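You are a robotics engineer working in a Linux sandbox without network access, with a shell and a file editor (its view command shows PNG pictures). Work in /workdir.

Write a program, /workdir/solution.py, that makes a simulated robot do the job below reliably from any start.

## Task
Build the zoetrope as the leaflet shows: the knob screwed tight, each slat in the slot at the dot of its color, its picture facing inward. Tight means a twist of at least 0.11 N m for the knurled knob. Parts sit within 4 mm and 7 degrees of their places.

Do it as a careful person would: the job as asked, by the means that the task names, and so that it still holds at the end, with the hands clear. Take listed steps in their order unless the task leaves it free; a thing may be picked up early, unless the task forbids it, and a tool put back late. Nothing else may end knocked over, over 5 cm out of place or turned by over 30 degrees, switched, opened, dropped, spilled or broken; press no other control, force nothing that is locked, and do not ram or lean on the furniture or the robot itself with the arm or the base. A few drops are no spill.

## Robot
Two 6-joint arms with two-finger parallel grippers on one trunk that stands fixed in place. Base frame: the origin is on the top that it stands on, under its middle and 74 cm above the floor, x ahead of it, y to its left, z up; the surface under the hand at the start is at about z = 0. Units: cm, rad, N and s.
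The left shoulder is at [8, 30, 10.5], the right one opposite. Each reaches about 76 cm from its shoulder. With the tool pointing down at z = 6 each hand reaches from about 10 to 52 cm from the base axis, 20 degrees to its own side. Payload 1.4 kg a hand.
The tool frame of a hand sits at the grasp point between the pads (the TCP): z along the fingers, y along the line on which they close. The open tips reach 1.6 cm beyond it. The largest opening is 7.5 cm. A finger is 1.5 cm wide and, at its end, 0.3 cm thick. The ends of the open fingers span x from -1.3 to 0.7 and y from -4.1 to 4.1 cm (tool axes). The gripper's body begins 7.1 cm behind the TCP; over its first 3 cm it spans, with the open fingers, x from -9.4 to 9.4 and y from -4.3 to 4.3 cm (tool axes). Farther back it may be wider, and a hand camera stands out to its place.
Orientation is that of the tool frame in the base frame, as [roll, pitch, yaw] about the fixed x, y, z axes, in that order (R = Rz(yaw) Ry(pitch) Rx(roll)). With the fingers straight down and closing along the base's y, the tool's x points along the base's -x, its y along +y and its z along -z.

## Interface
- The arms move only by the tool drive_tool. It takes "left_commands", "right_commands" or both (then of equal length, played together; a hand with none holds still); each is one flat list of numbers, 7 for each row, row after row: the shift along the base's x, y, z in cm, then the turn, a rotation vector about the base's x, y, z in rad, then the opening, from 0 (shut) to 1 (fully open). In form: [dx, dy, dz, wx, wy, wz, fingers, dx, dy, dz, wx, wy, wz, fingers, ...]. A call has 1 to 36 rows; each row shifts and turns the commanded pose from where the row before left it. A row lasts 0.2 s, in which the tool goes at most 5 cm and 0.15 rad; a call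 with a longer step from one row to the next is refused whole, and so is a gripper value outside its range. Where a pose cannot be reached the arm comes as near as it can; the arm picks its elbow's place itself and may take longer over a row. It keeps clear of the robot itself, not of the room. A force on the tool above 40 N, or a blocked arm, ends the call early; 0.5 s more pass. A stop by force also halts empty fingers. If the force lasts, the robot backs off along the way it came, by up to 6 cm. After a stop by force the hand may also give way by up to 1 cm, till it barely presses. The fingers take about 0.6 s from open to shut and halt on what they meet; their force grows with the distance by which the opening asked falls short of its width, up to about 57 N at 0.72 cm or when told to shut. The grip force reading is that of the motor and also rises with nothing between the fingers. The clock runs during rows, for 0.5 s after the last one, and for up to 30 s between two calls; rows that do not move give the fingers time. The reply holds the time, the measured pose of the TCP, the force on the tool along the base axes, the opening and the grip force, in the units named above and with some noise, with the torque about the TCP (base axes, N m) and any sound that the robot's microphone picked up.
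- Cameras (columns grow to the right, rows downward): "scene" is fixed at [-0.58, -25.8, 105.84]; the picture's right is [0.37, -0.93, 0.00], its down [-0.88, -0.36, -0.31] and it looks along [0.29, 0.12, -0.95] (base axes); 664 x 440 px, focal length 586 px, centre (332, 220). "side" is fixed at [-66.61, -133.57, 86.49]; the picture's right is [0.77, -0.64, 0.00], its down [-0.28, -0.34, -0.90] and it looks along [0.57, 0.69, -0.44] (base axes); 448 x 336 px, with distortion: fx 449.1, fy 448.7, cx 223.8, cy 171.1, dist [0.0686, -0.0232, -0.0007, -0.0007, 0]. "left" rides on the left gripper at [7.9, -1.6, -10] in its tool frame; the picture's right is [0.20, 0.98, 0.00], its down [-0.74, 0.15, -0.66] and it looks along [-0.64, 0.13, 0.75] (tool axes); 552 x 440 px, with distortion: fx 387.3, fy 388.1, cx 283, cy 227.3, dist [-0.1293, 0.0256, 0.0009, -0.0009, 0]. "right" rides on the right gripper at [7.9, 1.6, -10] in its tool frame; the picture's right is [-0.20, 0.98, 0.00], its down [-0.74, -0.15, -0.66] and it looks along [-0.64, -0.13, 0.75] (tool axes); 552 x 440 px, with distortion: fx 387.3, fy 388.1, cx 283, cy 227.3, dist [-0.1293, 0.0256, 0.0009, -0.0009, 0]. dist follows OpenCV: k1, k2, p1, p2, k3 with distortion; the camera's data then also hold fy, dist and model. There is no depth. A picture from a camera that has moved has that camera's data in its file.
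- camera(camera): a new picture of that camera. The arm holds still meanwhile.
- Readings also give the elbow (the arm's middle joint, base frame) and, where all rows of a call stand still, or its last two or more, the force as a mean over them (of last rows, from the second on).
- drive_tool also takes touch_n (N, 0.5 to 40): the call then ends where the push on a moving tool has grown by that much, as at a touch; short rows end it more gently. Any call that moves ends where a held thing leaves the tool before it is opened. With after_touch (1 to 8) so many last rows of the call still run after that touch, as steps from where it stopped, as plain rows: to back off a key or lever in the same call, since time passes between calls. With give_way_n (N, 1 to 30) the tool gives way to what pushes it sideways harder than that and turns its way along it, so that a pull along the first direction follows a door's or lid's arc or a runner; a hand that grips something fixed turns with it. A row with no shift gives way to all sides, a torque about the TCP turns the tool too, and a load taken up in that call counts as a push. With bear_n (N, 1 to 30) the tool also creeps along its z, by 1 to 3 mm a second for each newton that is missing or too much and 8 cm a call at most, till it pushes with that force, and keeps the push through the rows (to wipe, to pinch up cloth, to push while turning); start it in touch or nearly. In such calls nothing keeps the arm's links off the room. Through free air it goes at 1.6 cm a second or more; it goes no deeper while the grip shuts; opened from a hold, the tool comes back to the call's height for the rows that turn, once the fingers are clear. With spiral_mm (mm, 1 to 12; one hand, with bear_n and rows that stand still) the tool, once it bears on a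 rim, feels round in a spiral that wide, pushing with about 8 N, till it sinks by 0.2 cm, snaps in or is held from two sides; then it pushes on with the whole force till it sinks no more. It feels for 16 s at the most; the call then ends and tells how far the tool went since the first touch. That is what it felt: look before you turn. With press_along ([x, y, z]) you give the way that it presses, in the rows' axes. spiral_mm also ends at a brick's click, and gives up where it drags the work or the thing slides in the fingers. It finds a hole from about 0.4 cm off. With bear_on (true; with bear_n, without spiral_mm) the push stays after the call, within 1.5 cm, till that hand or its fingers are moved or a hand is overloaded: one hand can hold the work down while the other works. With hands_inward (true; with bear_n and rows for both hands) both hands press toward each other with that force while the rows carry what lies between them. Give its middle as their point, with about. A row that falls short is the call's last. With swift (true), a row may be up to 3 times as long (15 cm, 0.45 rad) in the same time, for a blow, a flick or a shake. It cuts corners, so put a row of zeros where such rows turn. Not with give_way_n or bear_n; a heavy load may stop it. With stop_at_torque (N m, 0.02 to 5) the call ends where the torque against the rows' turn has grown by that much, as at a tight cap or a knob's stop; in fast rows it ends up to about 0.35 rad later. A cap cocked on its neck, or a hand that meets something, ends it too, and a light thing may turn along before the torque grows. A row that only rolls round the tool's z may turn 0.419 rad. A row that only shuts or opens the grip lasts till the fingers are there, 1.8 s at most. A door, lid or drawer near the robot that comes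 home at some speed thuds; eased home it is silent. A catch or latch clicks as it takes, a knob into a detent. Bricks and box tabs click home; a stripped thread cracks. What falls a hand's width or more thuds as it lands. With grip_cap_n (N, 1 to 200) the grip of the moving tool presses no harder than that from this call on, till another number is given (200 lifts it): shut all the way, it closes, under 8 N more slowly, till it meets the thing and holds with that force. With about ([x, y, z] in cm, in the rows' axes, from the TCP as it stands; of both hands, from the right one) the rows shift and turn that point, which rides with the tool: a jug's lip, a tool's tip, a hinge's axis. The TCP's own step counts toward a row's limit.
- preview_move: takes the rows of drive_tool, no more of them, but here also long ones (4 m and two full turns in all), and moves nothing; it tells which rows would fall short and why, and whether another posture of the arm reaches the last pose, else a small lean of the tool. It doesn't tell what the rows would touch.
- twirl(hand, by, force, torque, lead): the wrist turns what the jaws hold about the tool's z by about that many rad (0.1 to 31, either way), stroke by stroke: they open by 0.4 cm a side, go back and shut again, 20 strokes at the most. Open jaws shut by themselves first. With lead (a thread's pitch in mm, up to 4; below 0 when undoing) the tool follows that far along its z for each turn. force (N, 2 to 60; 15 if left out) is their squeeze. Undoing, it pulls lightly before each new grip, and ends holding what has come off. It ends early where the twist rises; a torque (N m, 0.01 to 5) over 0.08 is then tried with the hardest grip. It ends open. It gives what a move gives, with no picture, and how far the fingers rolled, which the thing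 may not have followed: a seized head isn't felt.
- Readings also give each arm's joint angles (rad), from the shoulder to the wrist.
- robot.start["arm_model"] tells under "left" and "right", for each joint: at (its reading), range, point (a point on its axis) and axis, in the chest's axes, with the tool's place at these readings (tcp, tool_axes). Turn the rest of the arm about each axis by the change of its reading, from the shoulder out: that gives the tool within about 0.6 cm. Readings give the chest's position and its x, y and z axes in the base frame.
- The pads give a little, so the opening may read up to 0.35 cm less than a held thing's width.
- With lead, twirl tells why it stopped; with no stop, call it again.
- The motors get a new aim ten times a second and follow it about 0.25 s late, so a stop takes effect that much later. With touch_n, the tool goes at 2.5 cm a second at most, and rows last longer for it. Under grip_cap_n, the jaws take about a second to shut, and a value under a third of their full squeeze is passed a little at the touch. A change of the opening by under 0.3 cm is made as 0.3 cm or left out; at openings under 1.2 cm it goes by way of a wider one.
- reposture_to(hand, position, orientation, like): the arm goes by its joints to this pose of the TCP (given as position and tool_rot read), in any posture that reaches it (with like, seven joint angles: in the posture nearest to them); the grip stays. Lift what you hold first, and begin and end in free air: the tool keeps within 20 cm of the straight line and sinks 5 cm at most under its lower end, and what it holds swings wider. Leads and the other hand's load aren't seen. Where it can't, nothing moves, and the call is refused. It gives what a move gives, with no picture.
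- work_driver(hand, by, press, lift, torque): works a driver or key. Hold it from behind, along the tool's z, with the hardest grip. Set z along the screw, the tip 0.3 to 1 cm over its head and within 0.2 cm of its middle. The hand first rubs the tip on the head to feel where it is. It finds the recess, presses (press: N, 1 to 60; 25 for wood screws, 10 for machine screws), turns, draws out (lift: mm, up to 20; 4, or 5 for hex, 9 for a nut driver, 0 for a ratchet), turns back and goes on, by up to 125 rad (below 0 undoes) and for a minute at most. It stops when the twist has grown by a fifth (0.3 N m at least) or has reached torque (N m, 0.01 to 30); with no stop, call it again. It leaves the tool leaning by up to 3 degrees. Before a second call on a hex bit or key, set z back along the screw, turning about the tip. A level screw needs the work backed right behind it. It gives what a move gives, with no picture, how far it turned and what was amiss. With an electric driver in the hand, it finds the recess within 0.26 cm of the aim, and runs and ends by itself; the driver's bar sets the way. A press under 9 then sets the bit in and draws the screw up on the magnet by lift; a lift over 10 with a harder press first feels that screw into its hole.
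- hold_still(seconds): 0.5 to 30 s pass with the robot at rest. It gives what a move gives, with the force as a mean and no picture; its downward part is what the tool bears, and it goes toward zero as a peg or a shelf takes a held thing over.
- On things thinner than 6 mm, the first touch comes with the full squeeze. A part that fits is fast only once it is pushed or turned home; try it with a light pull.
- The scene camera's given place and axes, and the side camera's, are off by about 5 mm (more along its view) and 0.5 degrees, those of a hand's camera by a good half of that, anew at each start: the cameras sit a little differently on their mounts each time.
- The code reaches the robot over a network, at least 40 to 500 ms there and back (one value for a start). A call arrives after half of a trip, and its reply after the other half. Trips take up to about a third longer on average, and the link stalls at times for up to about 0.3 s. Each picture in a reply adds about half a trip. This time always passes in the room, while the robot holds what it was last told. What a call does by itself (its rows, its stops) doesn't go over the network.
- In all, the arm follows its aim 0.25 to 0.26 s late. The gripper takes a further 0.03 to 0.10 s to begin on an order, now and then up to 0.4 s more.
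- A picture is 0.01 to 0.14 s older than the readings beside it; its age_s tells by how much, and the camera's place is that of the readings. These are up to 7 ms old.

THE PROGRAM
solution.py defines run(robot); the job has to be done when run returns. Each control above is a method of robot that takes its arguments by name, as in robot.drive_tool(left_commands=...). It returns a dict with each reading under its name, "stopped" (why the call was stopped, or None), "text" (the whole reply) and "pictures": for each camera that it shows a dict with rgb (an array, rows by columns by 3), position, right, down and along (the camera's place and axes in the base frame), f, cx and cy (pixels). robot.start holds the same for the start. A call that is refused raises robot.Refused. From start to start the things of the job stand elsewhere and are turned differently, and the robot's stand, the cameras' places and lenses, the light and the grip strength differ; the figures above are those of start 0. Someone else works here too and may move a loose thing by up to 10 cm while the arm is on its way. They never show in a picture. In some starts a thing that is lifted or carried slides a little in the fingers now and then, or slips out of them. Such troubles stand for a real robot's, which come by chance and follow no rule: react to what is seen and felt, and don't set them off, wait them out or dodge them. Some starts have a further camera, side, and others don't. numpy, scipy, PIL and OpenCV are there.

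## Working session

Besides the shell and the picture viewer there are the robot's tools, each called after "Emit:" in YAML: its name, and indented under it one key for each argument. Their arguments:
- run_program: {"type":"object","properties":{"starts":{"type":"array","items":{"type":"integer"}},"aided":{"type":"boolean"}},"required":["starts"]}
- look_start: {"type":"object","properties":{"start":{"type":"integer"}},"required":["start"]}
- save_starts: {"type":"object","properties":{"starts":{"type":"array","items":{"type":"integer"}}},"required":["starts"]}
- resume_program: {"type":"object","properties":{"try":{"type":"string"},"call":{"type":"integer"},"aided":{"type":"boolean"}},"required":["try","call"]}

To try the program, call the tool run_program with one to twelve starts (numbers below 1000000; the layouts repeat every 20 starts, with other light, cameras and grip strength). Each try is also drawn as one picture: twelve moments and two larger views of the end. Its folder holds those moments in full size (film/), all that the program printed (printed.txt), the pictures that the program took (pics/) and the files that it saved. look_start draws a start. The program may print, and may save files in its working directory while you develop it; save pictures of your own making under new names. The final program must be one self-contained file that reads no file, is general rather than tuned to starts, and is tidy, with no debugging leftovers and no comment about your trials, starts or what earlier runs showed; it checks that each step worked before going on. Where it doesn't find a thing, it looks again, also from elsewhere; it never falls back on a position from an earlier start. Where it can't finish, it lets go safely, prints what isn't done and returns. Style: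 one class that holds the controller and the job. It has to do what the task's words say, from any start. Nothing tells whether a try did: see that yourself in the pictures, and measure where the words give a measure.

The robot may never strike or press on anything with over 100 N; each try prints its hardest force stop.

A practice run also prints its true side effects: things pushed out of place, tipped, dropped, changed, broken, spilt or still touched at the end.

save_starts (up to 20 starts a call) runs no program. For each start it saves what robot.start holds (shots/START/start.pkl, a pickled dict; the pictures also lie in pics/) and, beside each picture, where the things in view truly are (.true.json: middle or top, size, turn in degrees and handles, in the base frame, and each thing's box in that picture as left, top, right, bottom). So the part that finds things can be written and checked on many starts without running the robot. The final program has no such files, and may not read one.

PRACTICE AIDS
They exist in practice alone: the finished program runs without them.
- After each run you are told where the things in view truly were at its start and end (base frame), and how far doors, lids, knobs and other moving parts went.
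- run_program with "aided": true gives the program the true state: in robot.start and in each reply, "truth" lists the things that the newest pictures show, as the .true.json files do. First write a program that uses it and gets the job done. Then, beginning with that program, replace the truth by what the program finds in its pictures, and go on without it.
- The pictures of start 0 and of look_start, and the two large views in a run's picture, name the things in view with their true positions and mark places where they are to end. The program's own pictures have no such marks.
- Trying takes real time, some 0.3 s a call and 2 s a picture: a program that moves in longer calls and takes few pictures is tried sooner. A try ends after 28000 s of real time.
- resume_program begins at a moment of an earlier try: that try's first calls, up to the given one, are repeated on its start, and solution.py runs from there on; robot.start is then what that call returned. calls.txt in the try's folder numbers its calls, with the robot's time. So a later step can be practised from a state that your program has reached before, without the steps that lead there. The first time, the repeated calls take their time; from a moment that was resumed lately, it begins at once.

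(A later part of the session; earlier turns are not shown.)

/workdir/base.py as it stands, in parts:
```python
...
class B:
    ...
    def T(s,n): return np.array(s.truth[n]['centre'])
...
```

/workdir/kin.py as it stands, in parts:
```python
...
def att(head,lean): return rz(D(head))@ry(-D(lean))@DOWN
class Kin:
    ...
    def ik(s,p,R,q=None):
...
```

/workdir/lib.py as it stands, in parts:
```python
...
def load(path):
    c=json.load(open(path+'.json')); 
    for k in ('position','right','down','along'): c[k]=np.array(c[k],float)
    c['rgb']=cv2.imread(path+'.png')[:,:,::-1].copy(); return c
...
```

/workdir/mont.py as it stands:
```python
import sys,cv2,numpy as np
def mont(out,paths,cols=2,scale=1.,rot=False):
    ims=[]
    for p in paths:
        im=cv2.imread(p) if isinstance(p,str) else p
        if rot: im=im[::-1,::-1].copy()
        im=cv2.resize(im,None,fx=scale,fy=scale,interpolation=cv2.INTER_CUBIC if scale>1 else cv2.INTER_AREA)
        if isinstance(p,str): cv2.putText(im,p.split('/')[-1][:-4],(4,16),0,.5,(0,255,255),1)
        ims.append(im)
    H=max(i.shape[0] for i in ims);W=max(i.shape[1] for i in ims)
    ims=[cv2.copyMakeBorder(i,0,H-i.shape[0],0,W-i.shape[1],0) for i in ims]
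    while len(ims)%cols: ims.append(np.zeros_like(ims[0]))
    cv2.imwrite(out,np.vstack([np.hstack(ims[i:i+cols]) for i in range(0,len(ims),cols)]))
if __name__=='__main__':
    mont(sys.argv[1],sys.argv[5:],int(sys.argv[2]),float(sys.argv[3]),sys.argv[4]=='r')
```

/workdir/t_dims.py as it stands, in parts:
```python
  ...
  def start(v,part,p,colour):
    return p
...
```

View /workdir/v/a.png

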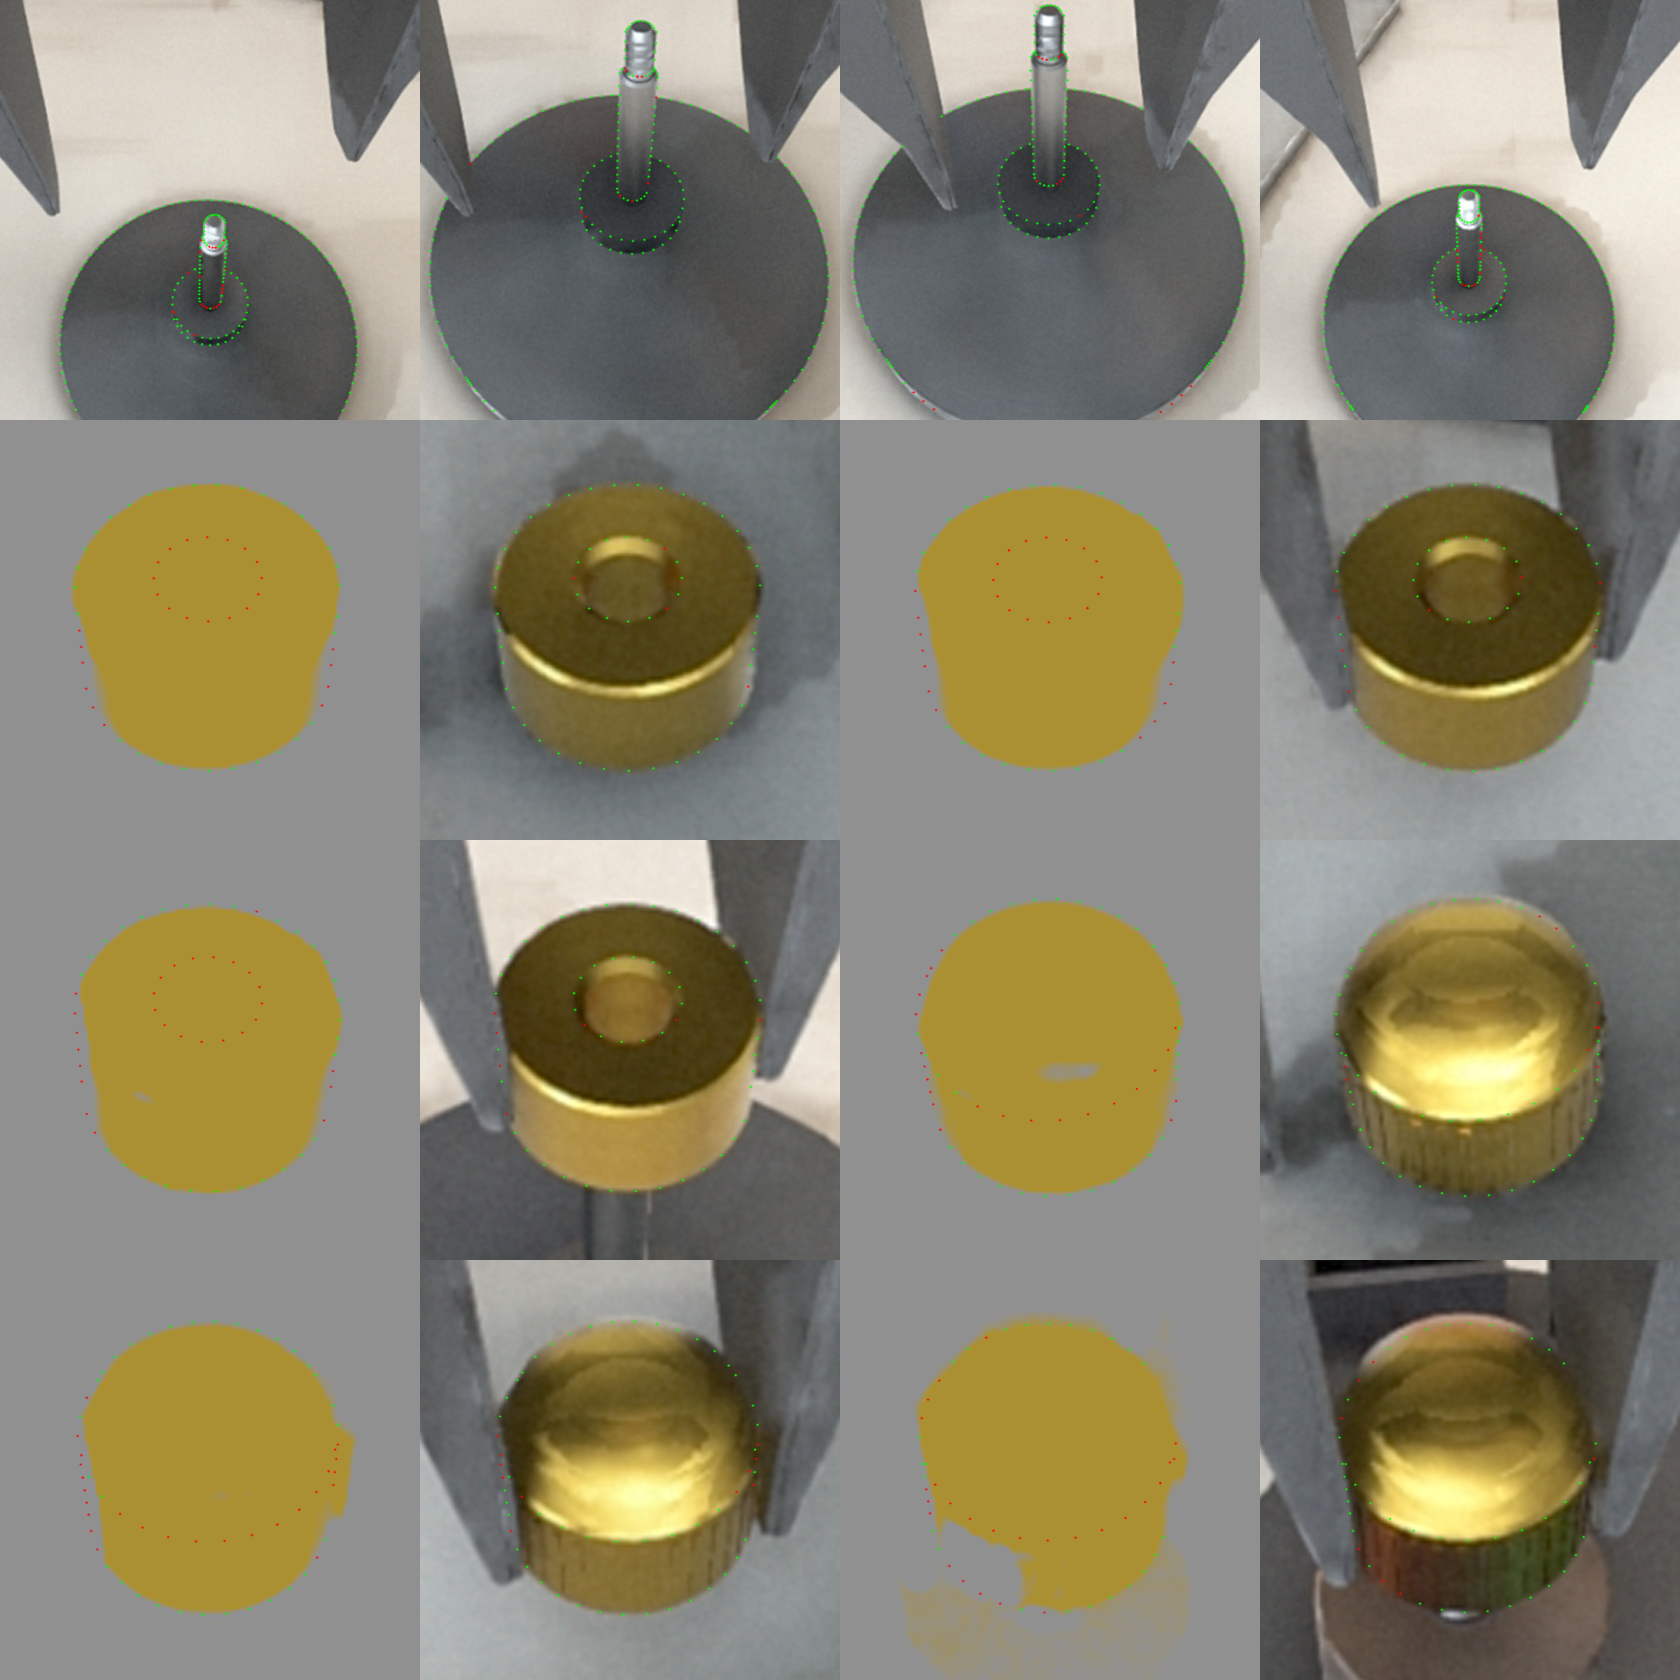

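View /workdir/v/b.png

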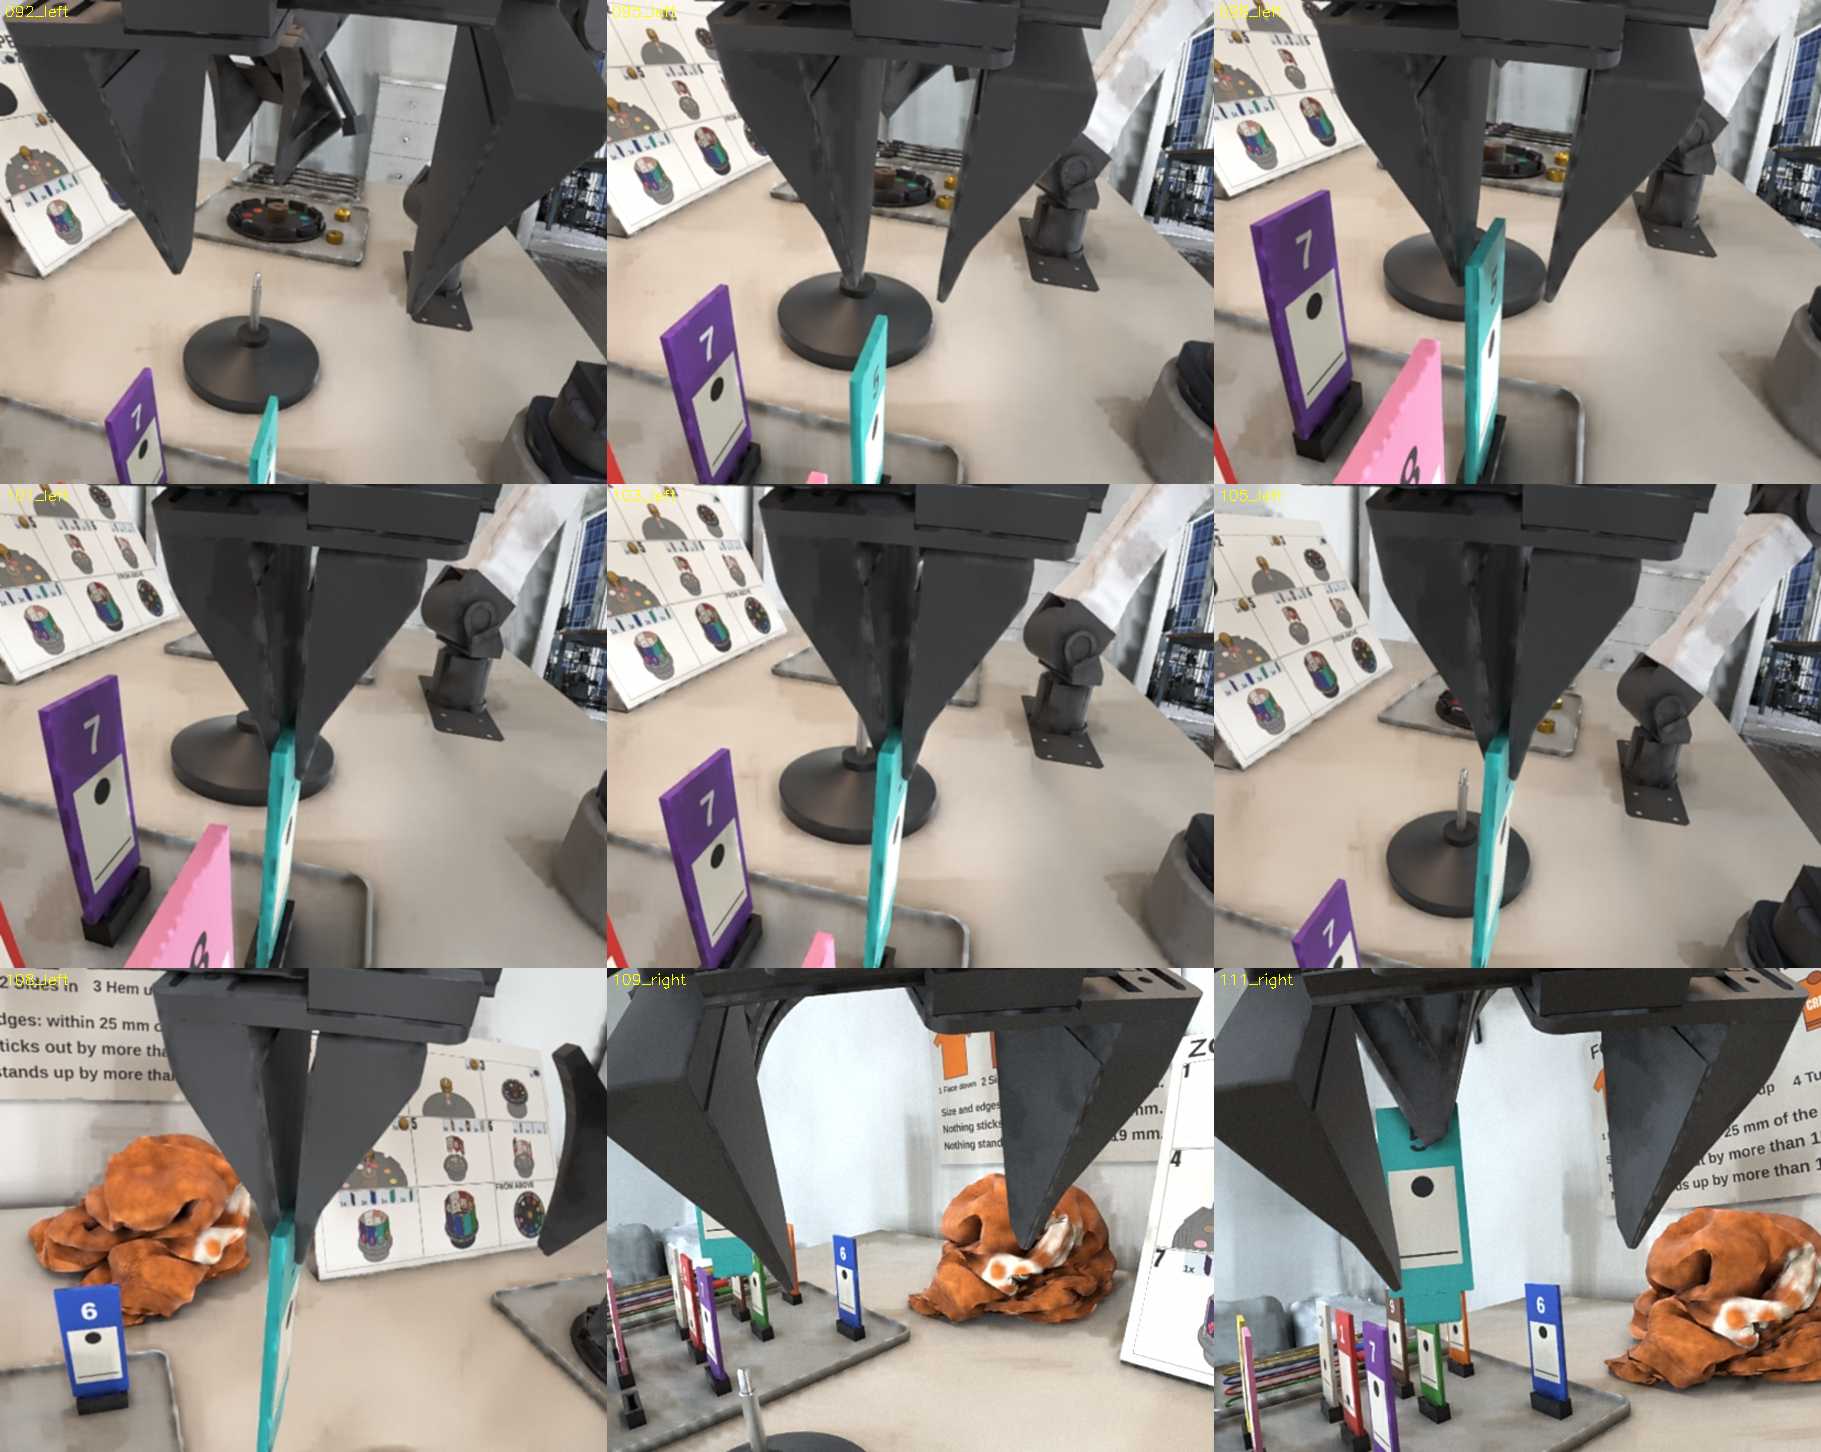

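```bash
cd /workdir && python3 mont.py v/a.png 3 0.9 n $(for s in 1 2 3 4 5 6; do ls runs/007_start$s/pics/00[3-9]_scene.png | head -1; done) && python3 mont.py v/b.png 3 1 r runs/007_start1/pics/{006_right,016_right,024_right,034_right,069_left,111_left}.png $(ls runs/006_start0/pics/*_left.png | sed -n '2p;4p;6p;7p;8p;9p') && ls runs/006_start0/pics/*png
```

```text
runs/006_start0/pics/158_right.png
runs/006_start0/pics/161_scene.png
runs/006_start0/pics/163_left.png
runs/006_start0/pics/166_left.png
runs/006_start0/pics/168_left.png
runs/006_start0/pics/170_left.png
runs/006_start0/pics/172_left.png
runs/006_start0/pics/174_left.png
runs/006_start0/pics/176_left.png
runs/006_start0/pics/179_left.png
runs/006_start0/pics/181_left.png
runs/006_start0/pics/185_left.png
runs/006_start0/pics/187_left.png
runs/006_start0/pics/191_left.png
runs/006_start0/pics/193_left.png
runs/006_start0/pics/197_left.png
runs/006_start0/pics/199_left.png
runs/006_start0/pics/203_left.png
runs/006_start0/pics/205_left.png
runs/006_start0/pics/210_left.png
runs/006_start0/pics/212_left.png
runs/006_start0/pics/216_left.png
runs/006_start0/pics/218_left.png
```

View /workdir/v/a.png

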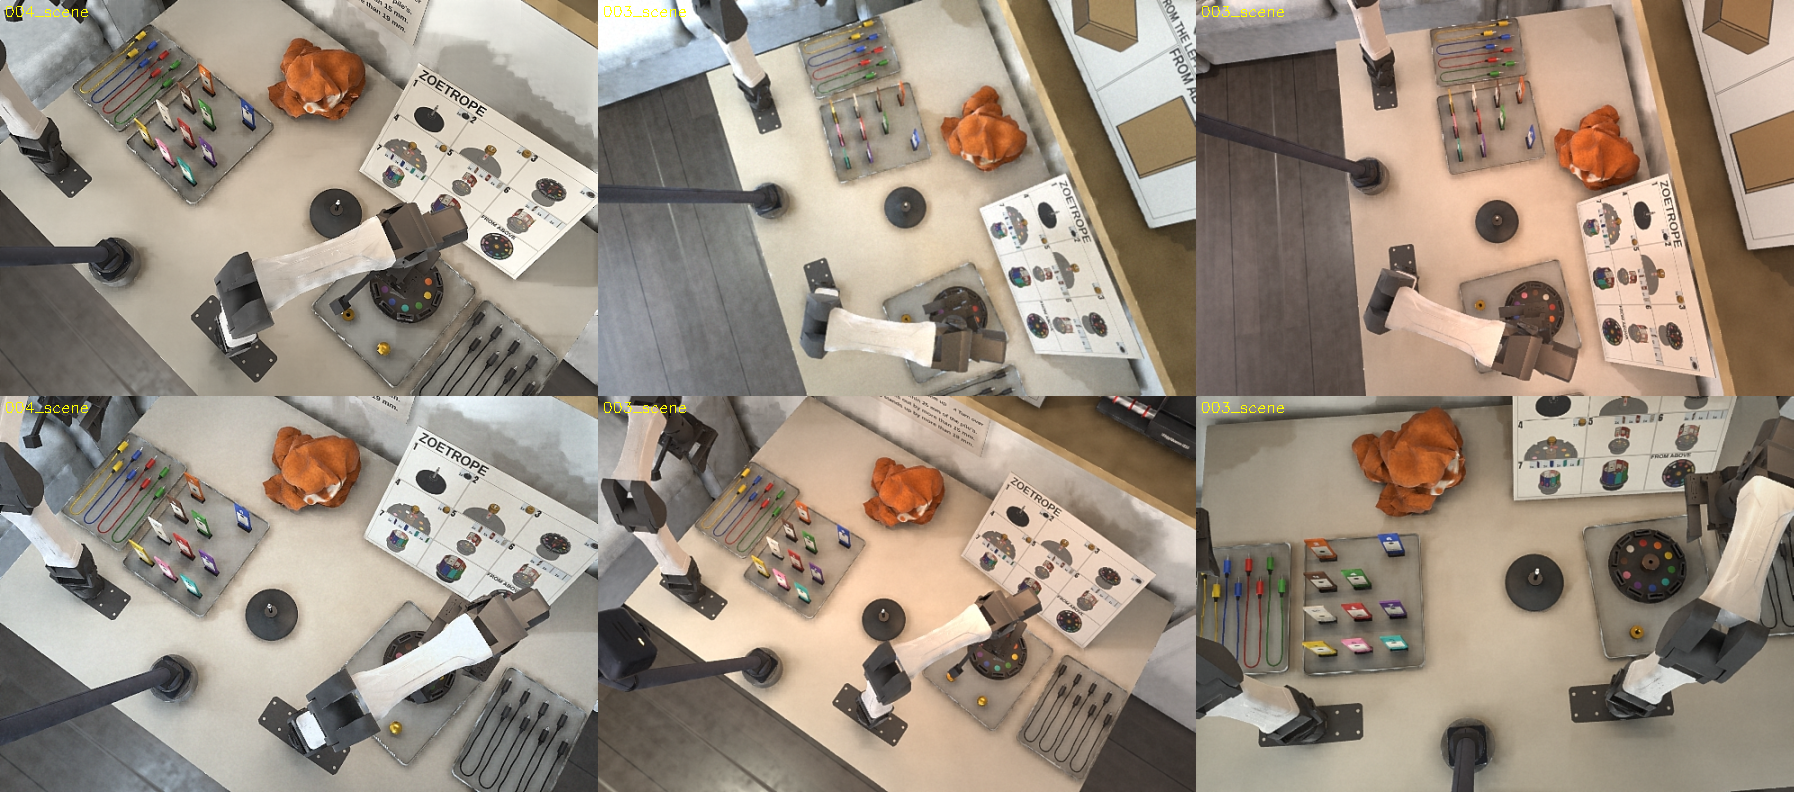

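View /workdir/v/b.png

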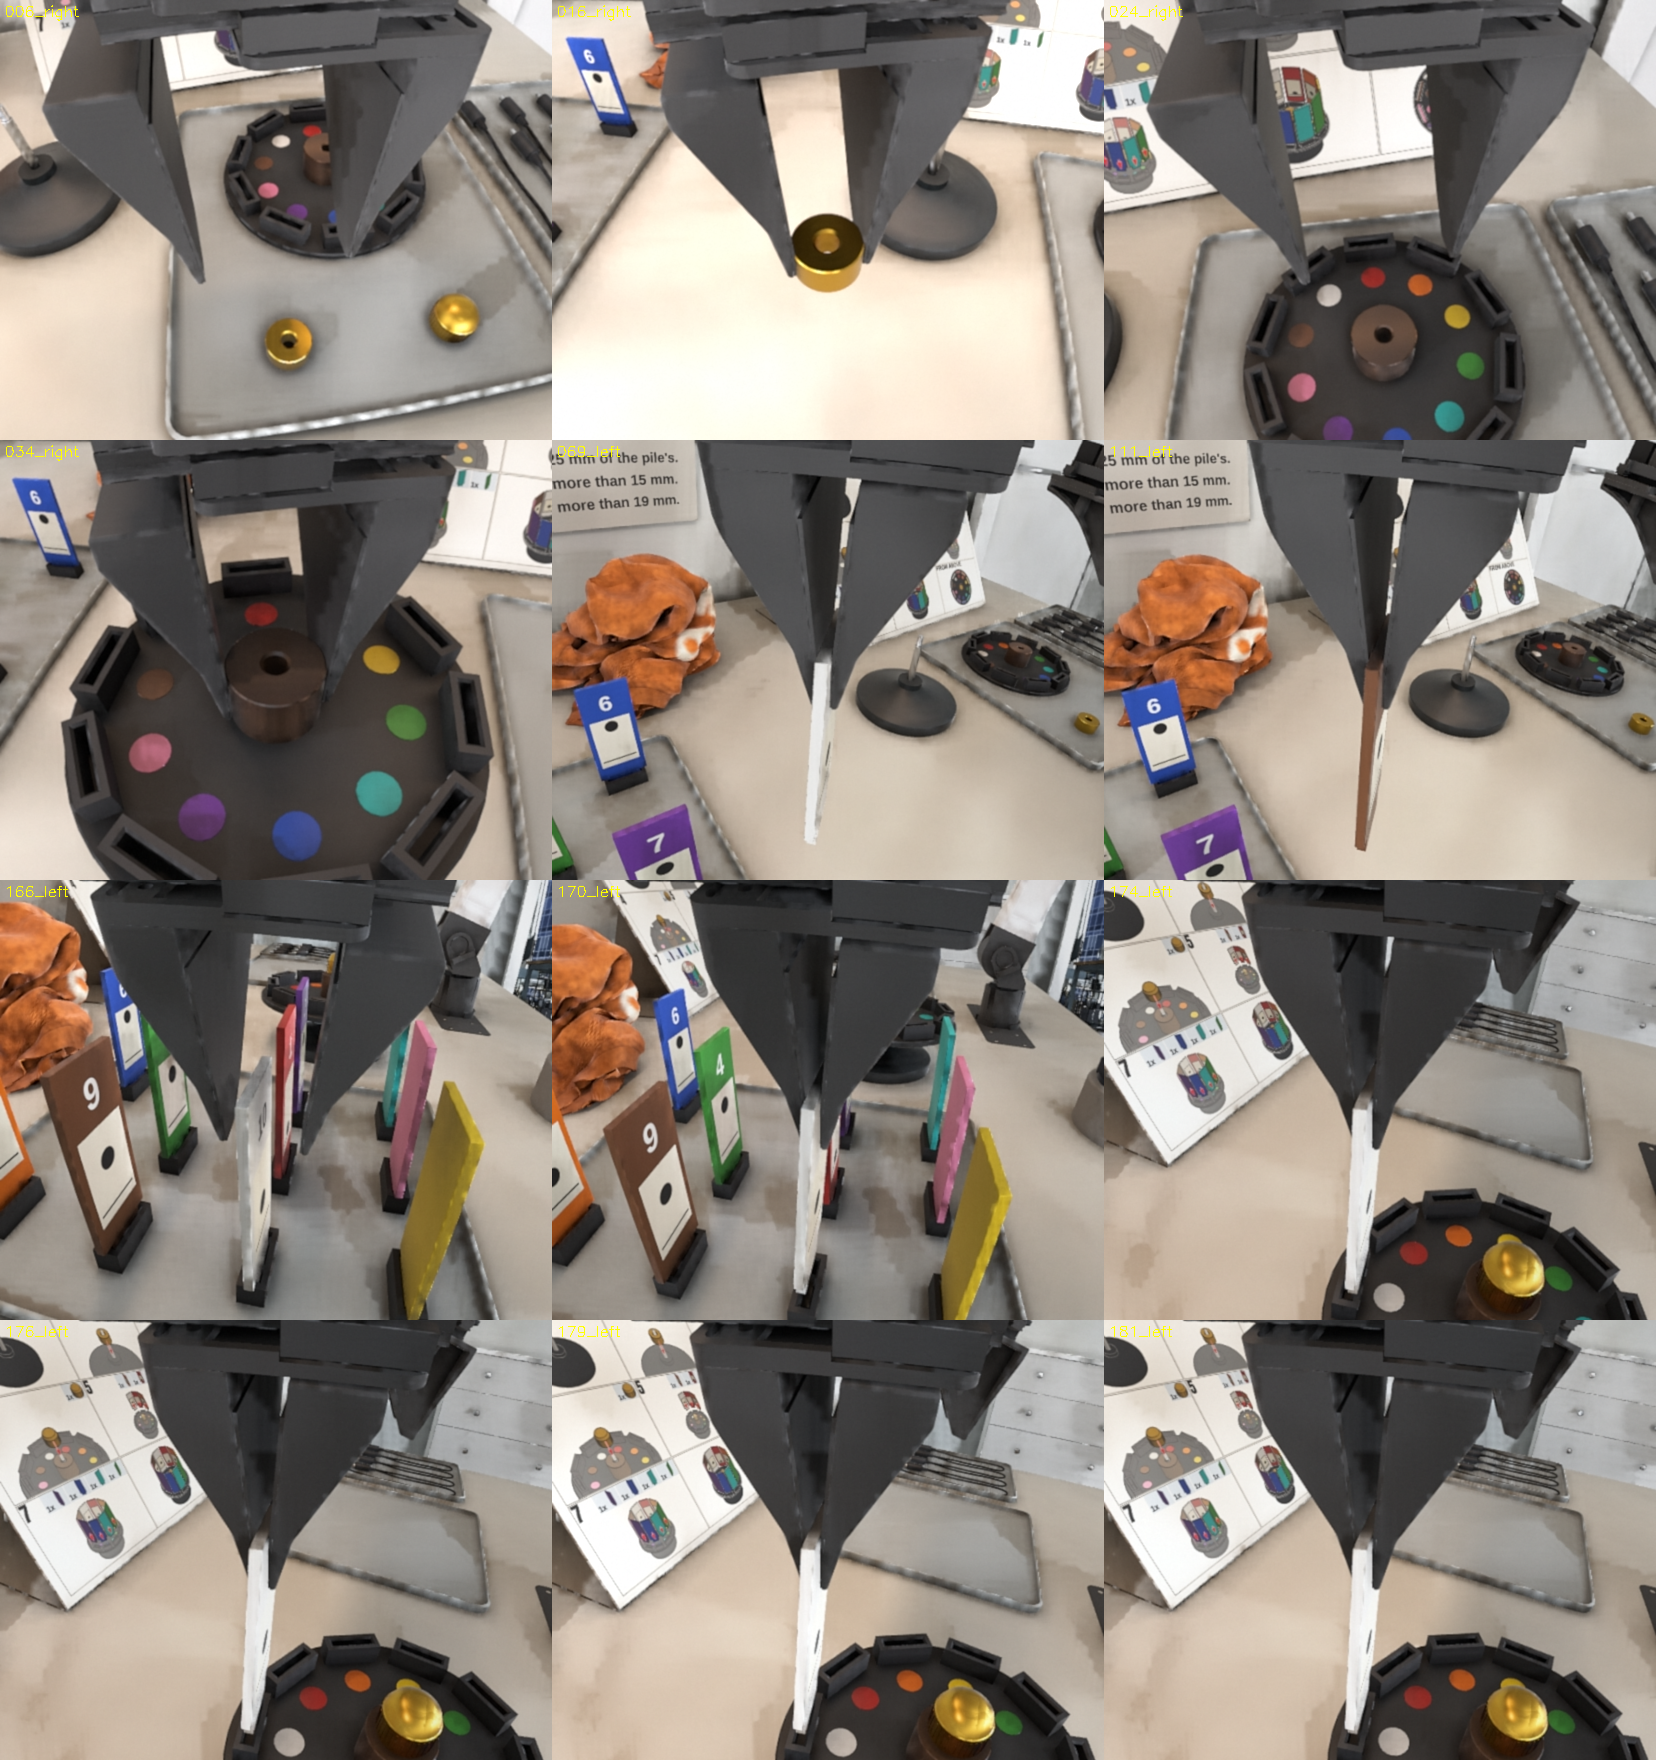

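```bash
cd /workdir && cat > t_reach.py <<'EOF'
from kin import *
import pickle,json,glob
for s in range(20):
    st=pickle.load(open(f'shots/{s}/start.pkl','rb')); k=Kin(st,'left'); T={}
    for f in glob.glob(f'shots/{s}/pics/*.true.json'):
        for x in json.load(open(f))['things']: T[x['name']]=x
    out=[]
    for n,x in T.items():
        if 'slat' in n:
            c=x['centre']; need=[]
            for z in (8.8,11,13):
                ok=[l for l in range(18,40,2) if k.ik(np.array([c[0],c[1]+.3,z]),att(x['yaw'],l))[1]>.03]
                need.append(ok[0] if ok else None)
            if need!=[18]*3: out.append((n[:-5],c[:2],need))
    print(s,st['chest position'],np.round(k.pt[0],1),out)
p=st['pictures']['left']; print({k:v for k,v in p.items() if k!='rgb'})
print(st.keys())
EOF
python3 t_reach.py; python3 - <<'EOF'
import pickle
log=pickle.load(open('/workdir/runs/007_start1/log.pkl','rb'))
for t,r,p in log[:8]:
    if t=='cam': print({k:(v if k!='truth' else '..') for k,v in r.items()})
print({k:(v if k!='truth' else '..') for k,v in log[0][1].items()})
EOF
```

```text
0 [-0.01, 0.0, 10.5] [ 6.  30.   6.4] []
1 [0.01, 0.0, 10.5] [ 6.  30.   6.4] [('blue', [44.6, 2.5], [18, 18, 20])]
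2 [0.0, -0.01, 10.51] [ 6.  30.   6.4] [('blue', [44.1, 1.7], [18, 18, 22])]
3 [-0.01, -0.0, 10.5] [ 6.  30.   6.4] [('blue', [45.6, 3.4], [18, 18, 22])]
4 [-0.0, -0.0, 10.49] [ 6.  30.   6.4] []
5 [-0.0, 0.01, 10.5] [ 6.  30.   6.4] []
6 [0.02, -0.02, 10.51] [ 6.  30.   6.4] []
7 [0.0, 0.0, 10.52] [ 6.  30.   6.4] []
8 [0.01, 0.01, 10.5] [ 6.  30.   6.4] []
9 [-0.0, 0.0, 10.5] [ 6.  30.   6.4] []
10 [-0.01, -0.0, 10.5] [ 6.  30.   6.4] []
11 [0.01, -0.01, 10.52] [ 6.  30.   6.4] [('blue', [43.8, 2.2], [18, 18, 20])]
12 [-0.02, -0.0, 10.5] [ 6.  30.   6.4] []
13 [-0.0, 0.01, 10.49] [ 6.  30.   6.4] []
14 [-0.01, 0.0, 10.5] [ 6.  30.   6.4] []
15 [0.01, -0.01, 10.49] [ 6.  30.   6.4] []
16 [0.0, -0.01, 10.51] [ 6.  30.   6.4] []
17 [0.01, -0.02, 10.48] [ 6.  30.   6.4] []
18 [0.01, -0.0, 10.49] [ 6.  30.   6.4] [('blue', [45.5, 3.0], [18, 18, 22])]
19 [-0.0, 0.02, 10.5] [ 6.  30.   6.4] []
{'position': array([32.03, 28.21, 22.24]), 'right': array([-0.2046,  0.9788, -0.0032]), 'down': array([0.7362, 0.156 , 0.6586]), 'along': array([ 0.6451,  0.1324, -0.7525]), 'f': 387.3, 'cx': 283.0, 'cy': 227.3, 'fy': 388.1, 'dist': array([-0.1293,  0.0256,  0.0009, -0.0009,  0.    ]), 'model': 'radial', 'age_s': 0.1}
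dict_keys(['stopped', 'text', 't', 'left_position', 'left_tool_rot', 'left_wrist_force', 'left_torque', 'left_opening', 'left_gripper_force', 'left_joint angles', 'left_elbow', 'right_position', 'right_tool_rot', 'right_wrist_force', 'right_torque', 'right_opening', 'right_gripper_force', 'right_joint angles', 'right_elbow', 'chest position', 'chest axes', 'pictures', 'arm_model'])
{'stopped': None, 'text': 'taken', 'taken': '', 'truth': '..'}
{'stopped': None, 'text': 'taken', 'taken': '', 'truth': '..'}
{'stopped': None, 'text': "t: 2.7\nleft_position: [31.87, 44.68, 19.14]\nleft_tool_rot: [3.142, 0.174, 3.14]\nleft_wrist_force: [0.5, -0.8, 0.5]\nleft_torque: [0.0, 0.02, 0.02]\nleft_opening: 7.49\nleft_gripper_force: 0.0\nleft_joint angles: [-0.494, 0.138, 0.0, 1.395, 1.454, 1.489, -0.489]\nleft_elbow: [10.9, 32.7, 36.7]\nright_position: [39.95, -29.79, 13.08]\nright_tool_rot: [3.14, 0.007, 3.14]\nright_wrist_force: [0.5, 0.8, 0.4]\nright_torque: [-0.03, 0.04, 0.05]\nright_opening: 7.49\nright_gripper_force: 0.2\nright_joint angles: [0.003, 0.435, 0.0, 1.271, 1.429, 1.569, 0.007]\nright_elbow: [19.1, -29.9, 34.51]\nleft joints allow a turn about the tool's z of: [1.571, -2.618]\nchest position: [0.01, 0.0, 10.5]\nchest axes: [[1.0, 0.0, 0.0], [0.0, 1.0, 0.0], [0.0, 0.0, 1.0]]", 't': 2.7, 'left_position': [31.87, 44.68, 19.14], 'left_tool_rot': [3.142, 0.174, 3.14], 'left_wrist_force': [0.5, -0.8, 0.5], 'left_torque': [0.0, 0.02, 0.02], 'left_opening': 7.49, 'left_gripper_force': 0.0, 'left_joint angles': [-0.494, 0.138, 0.0, 1.395, 1.454, 1.489, -0.489], 'left_elbow': [10.9, 32.7, 36.7], 'right_position': [39.95, -29.79, 13.08], 'right_tool_rot': [3.14, 0.007, 3.14], 'right_wrist_force': [0.5, 0.8, 0.4], 'right_torque': [-0.03, 0.04, 0.05], 'right_opening': 7.49, 'right_gripper_force':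 0.2, 'right_joint angles': [0.003, 0.435, 0.0, 1.271, 1.429, 1.569, 0.007], 'right_elbow': [19.1, -29.9, 34.51], "left joints allow a turn about the tool's z of": [1.571, -2.618], 'chest position': [0.01, 0.0, 10.5], 'chest axes': [[1.0, 0.0, 0.0], [0.0, 1.0, 0.0], [0.0, 0.0, 1.0]], 'truth': '..'}
```

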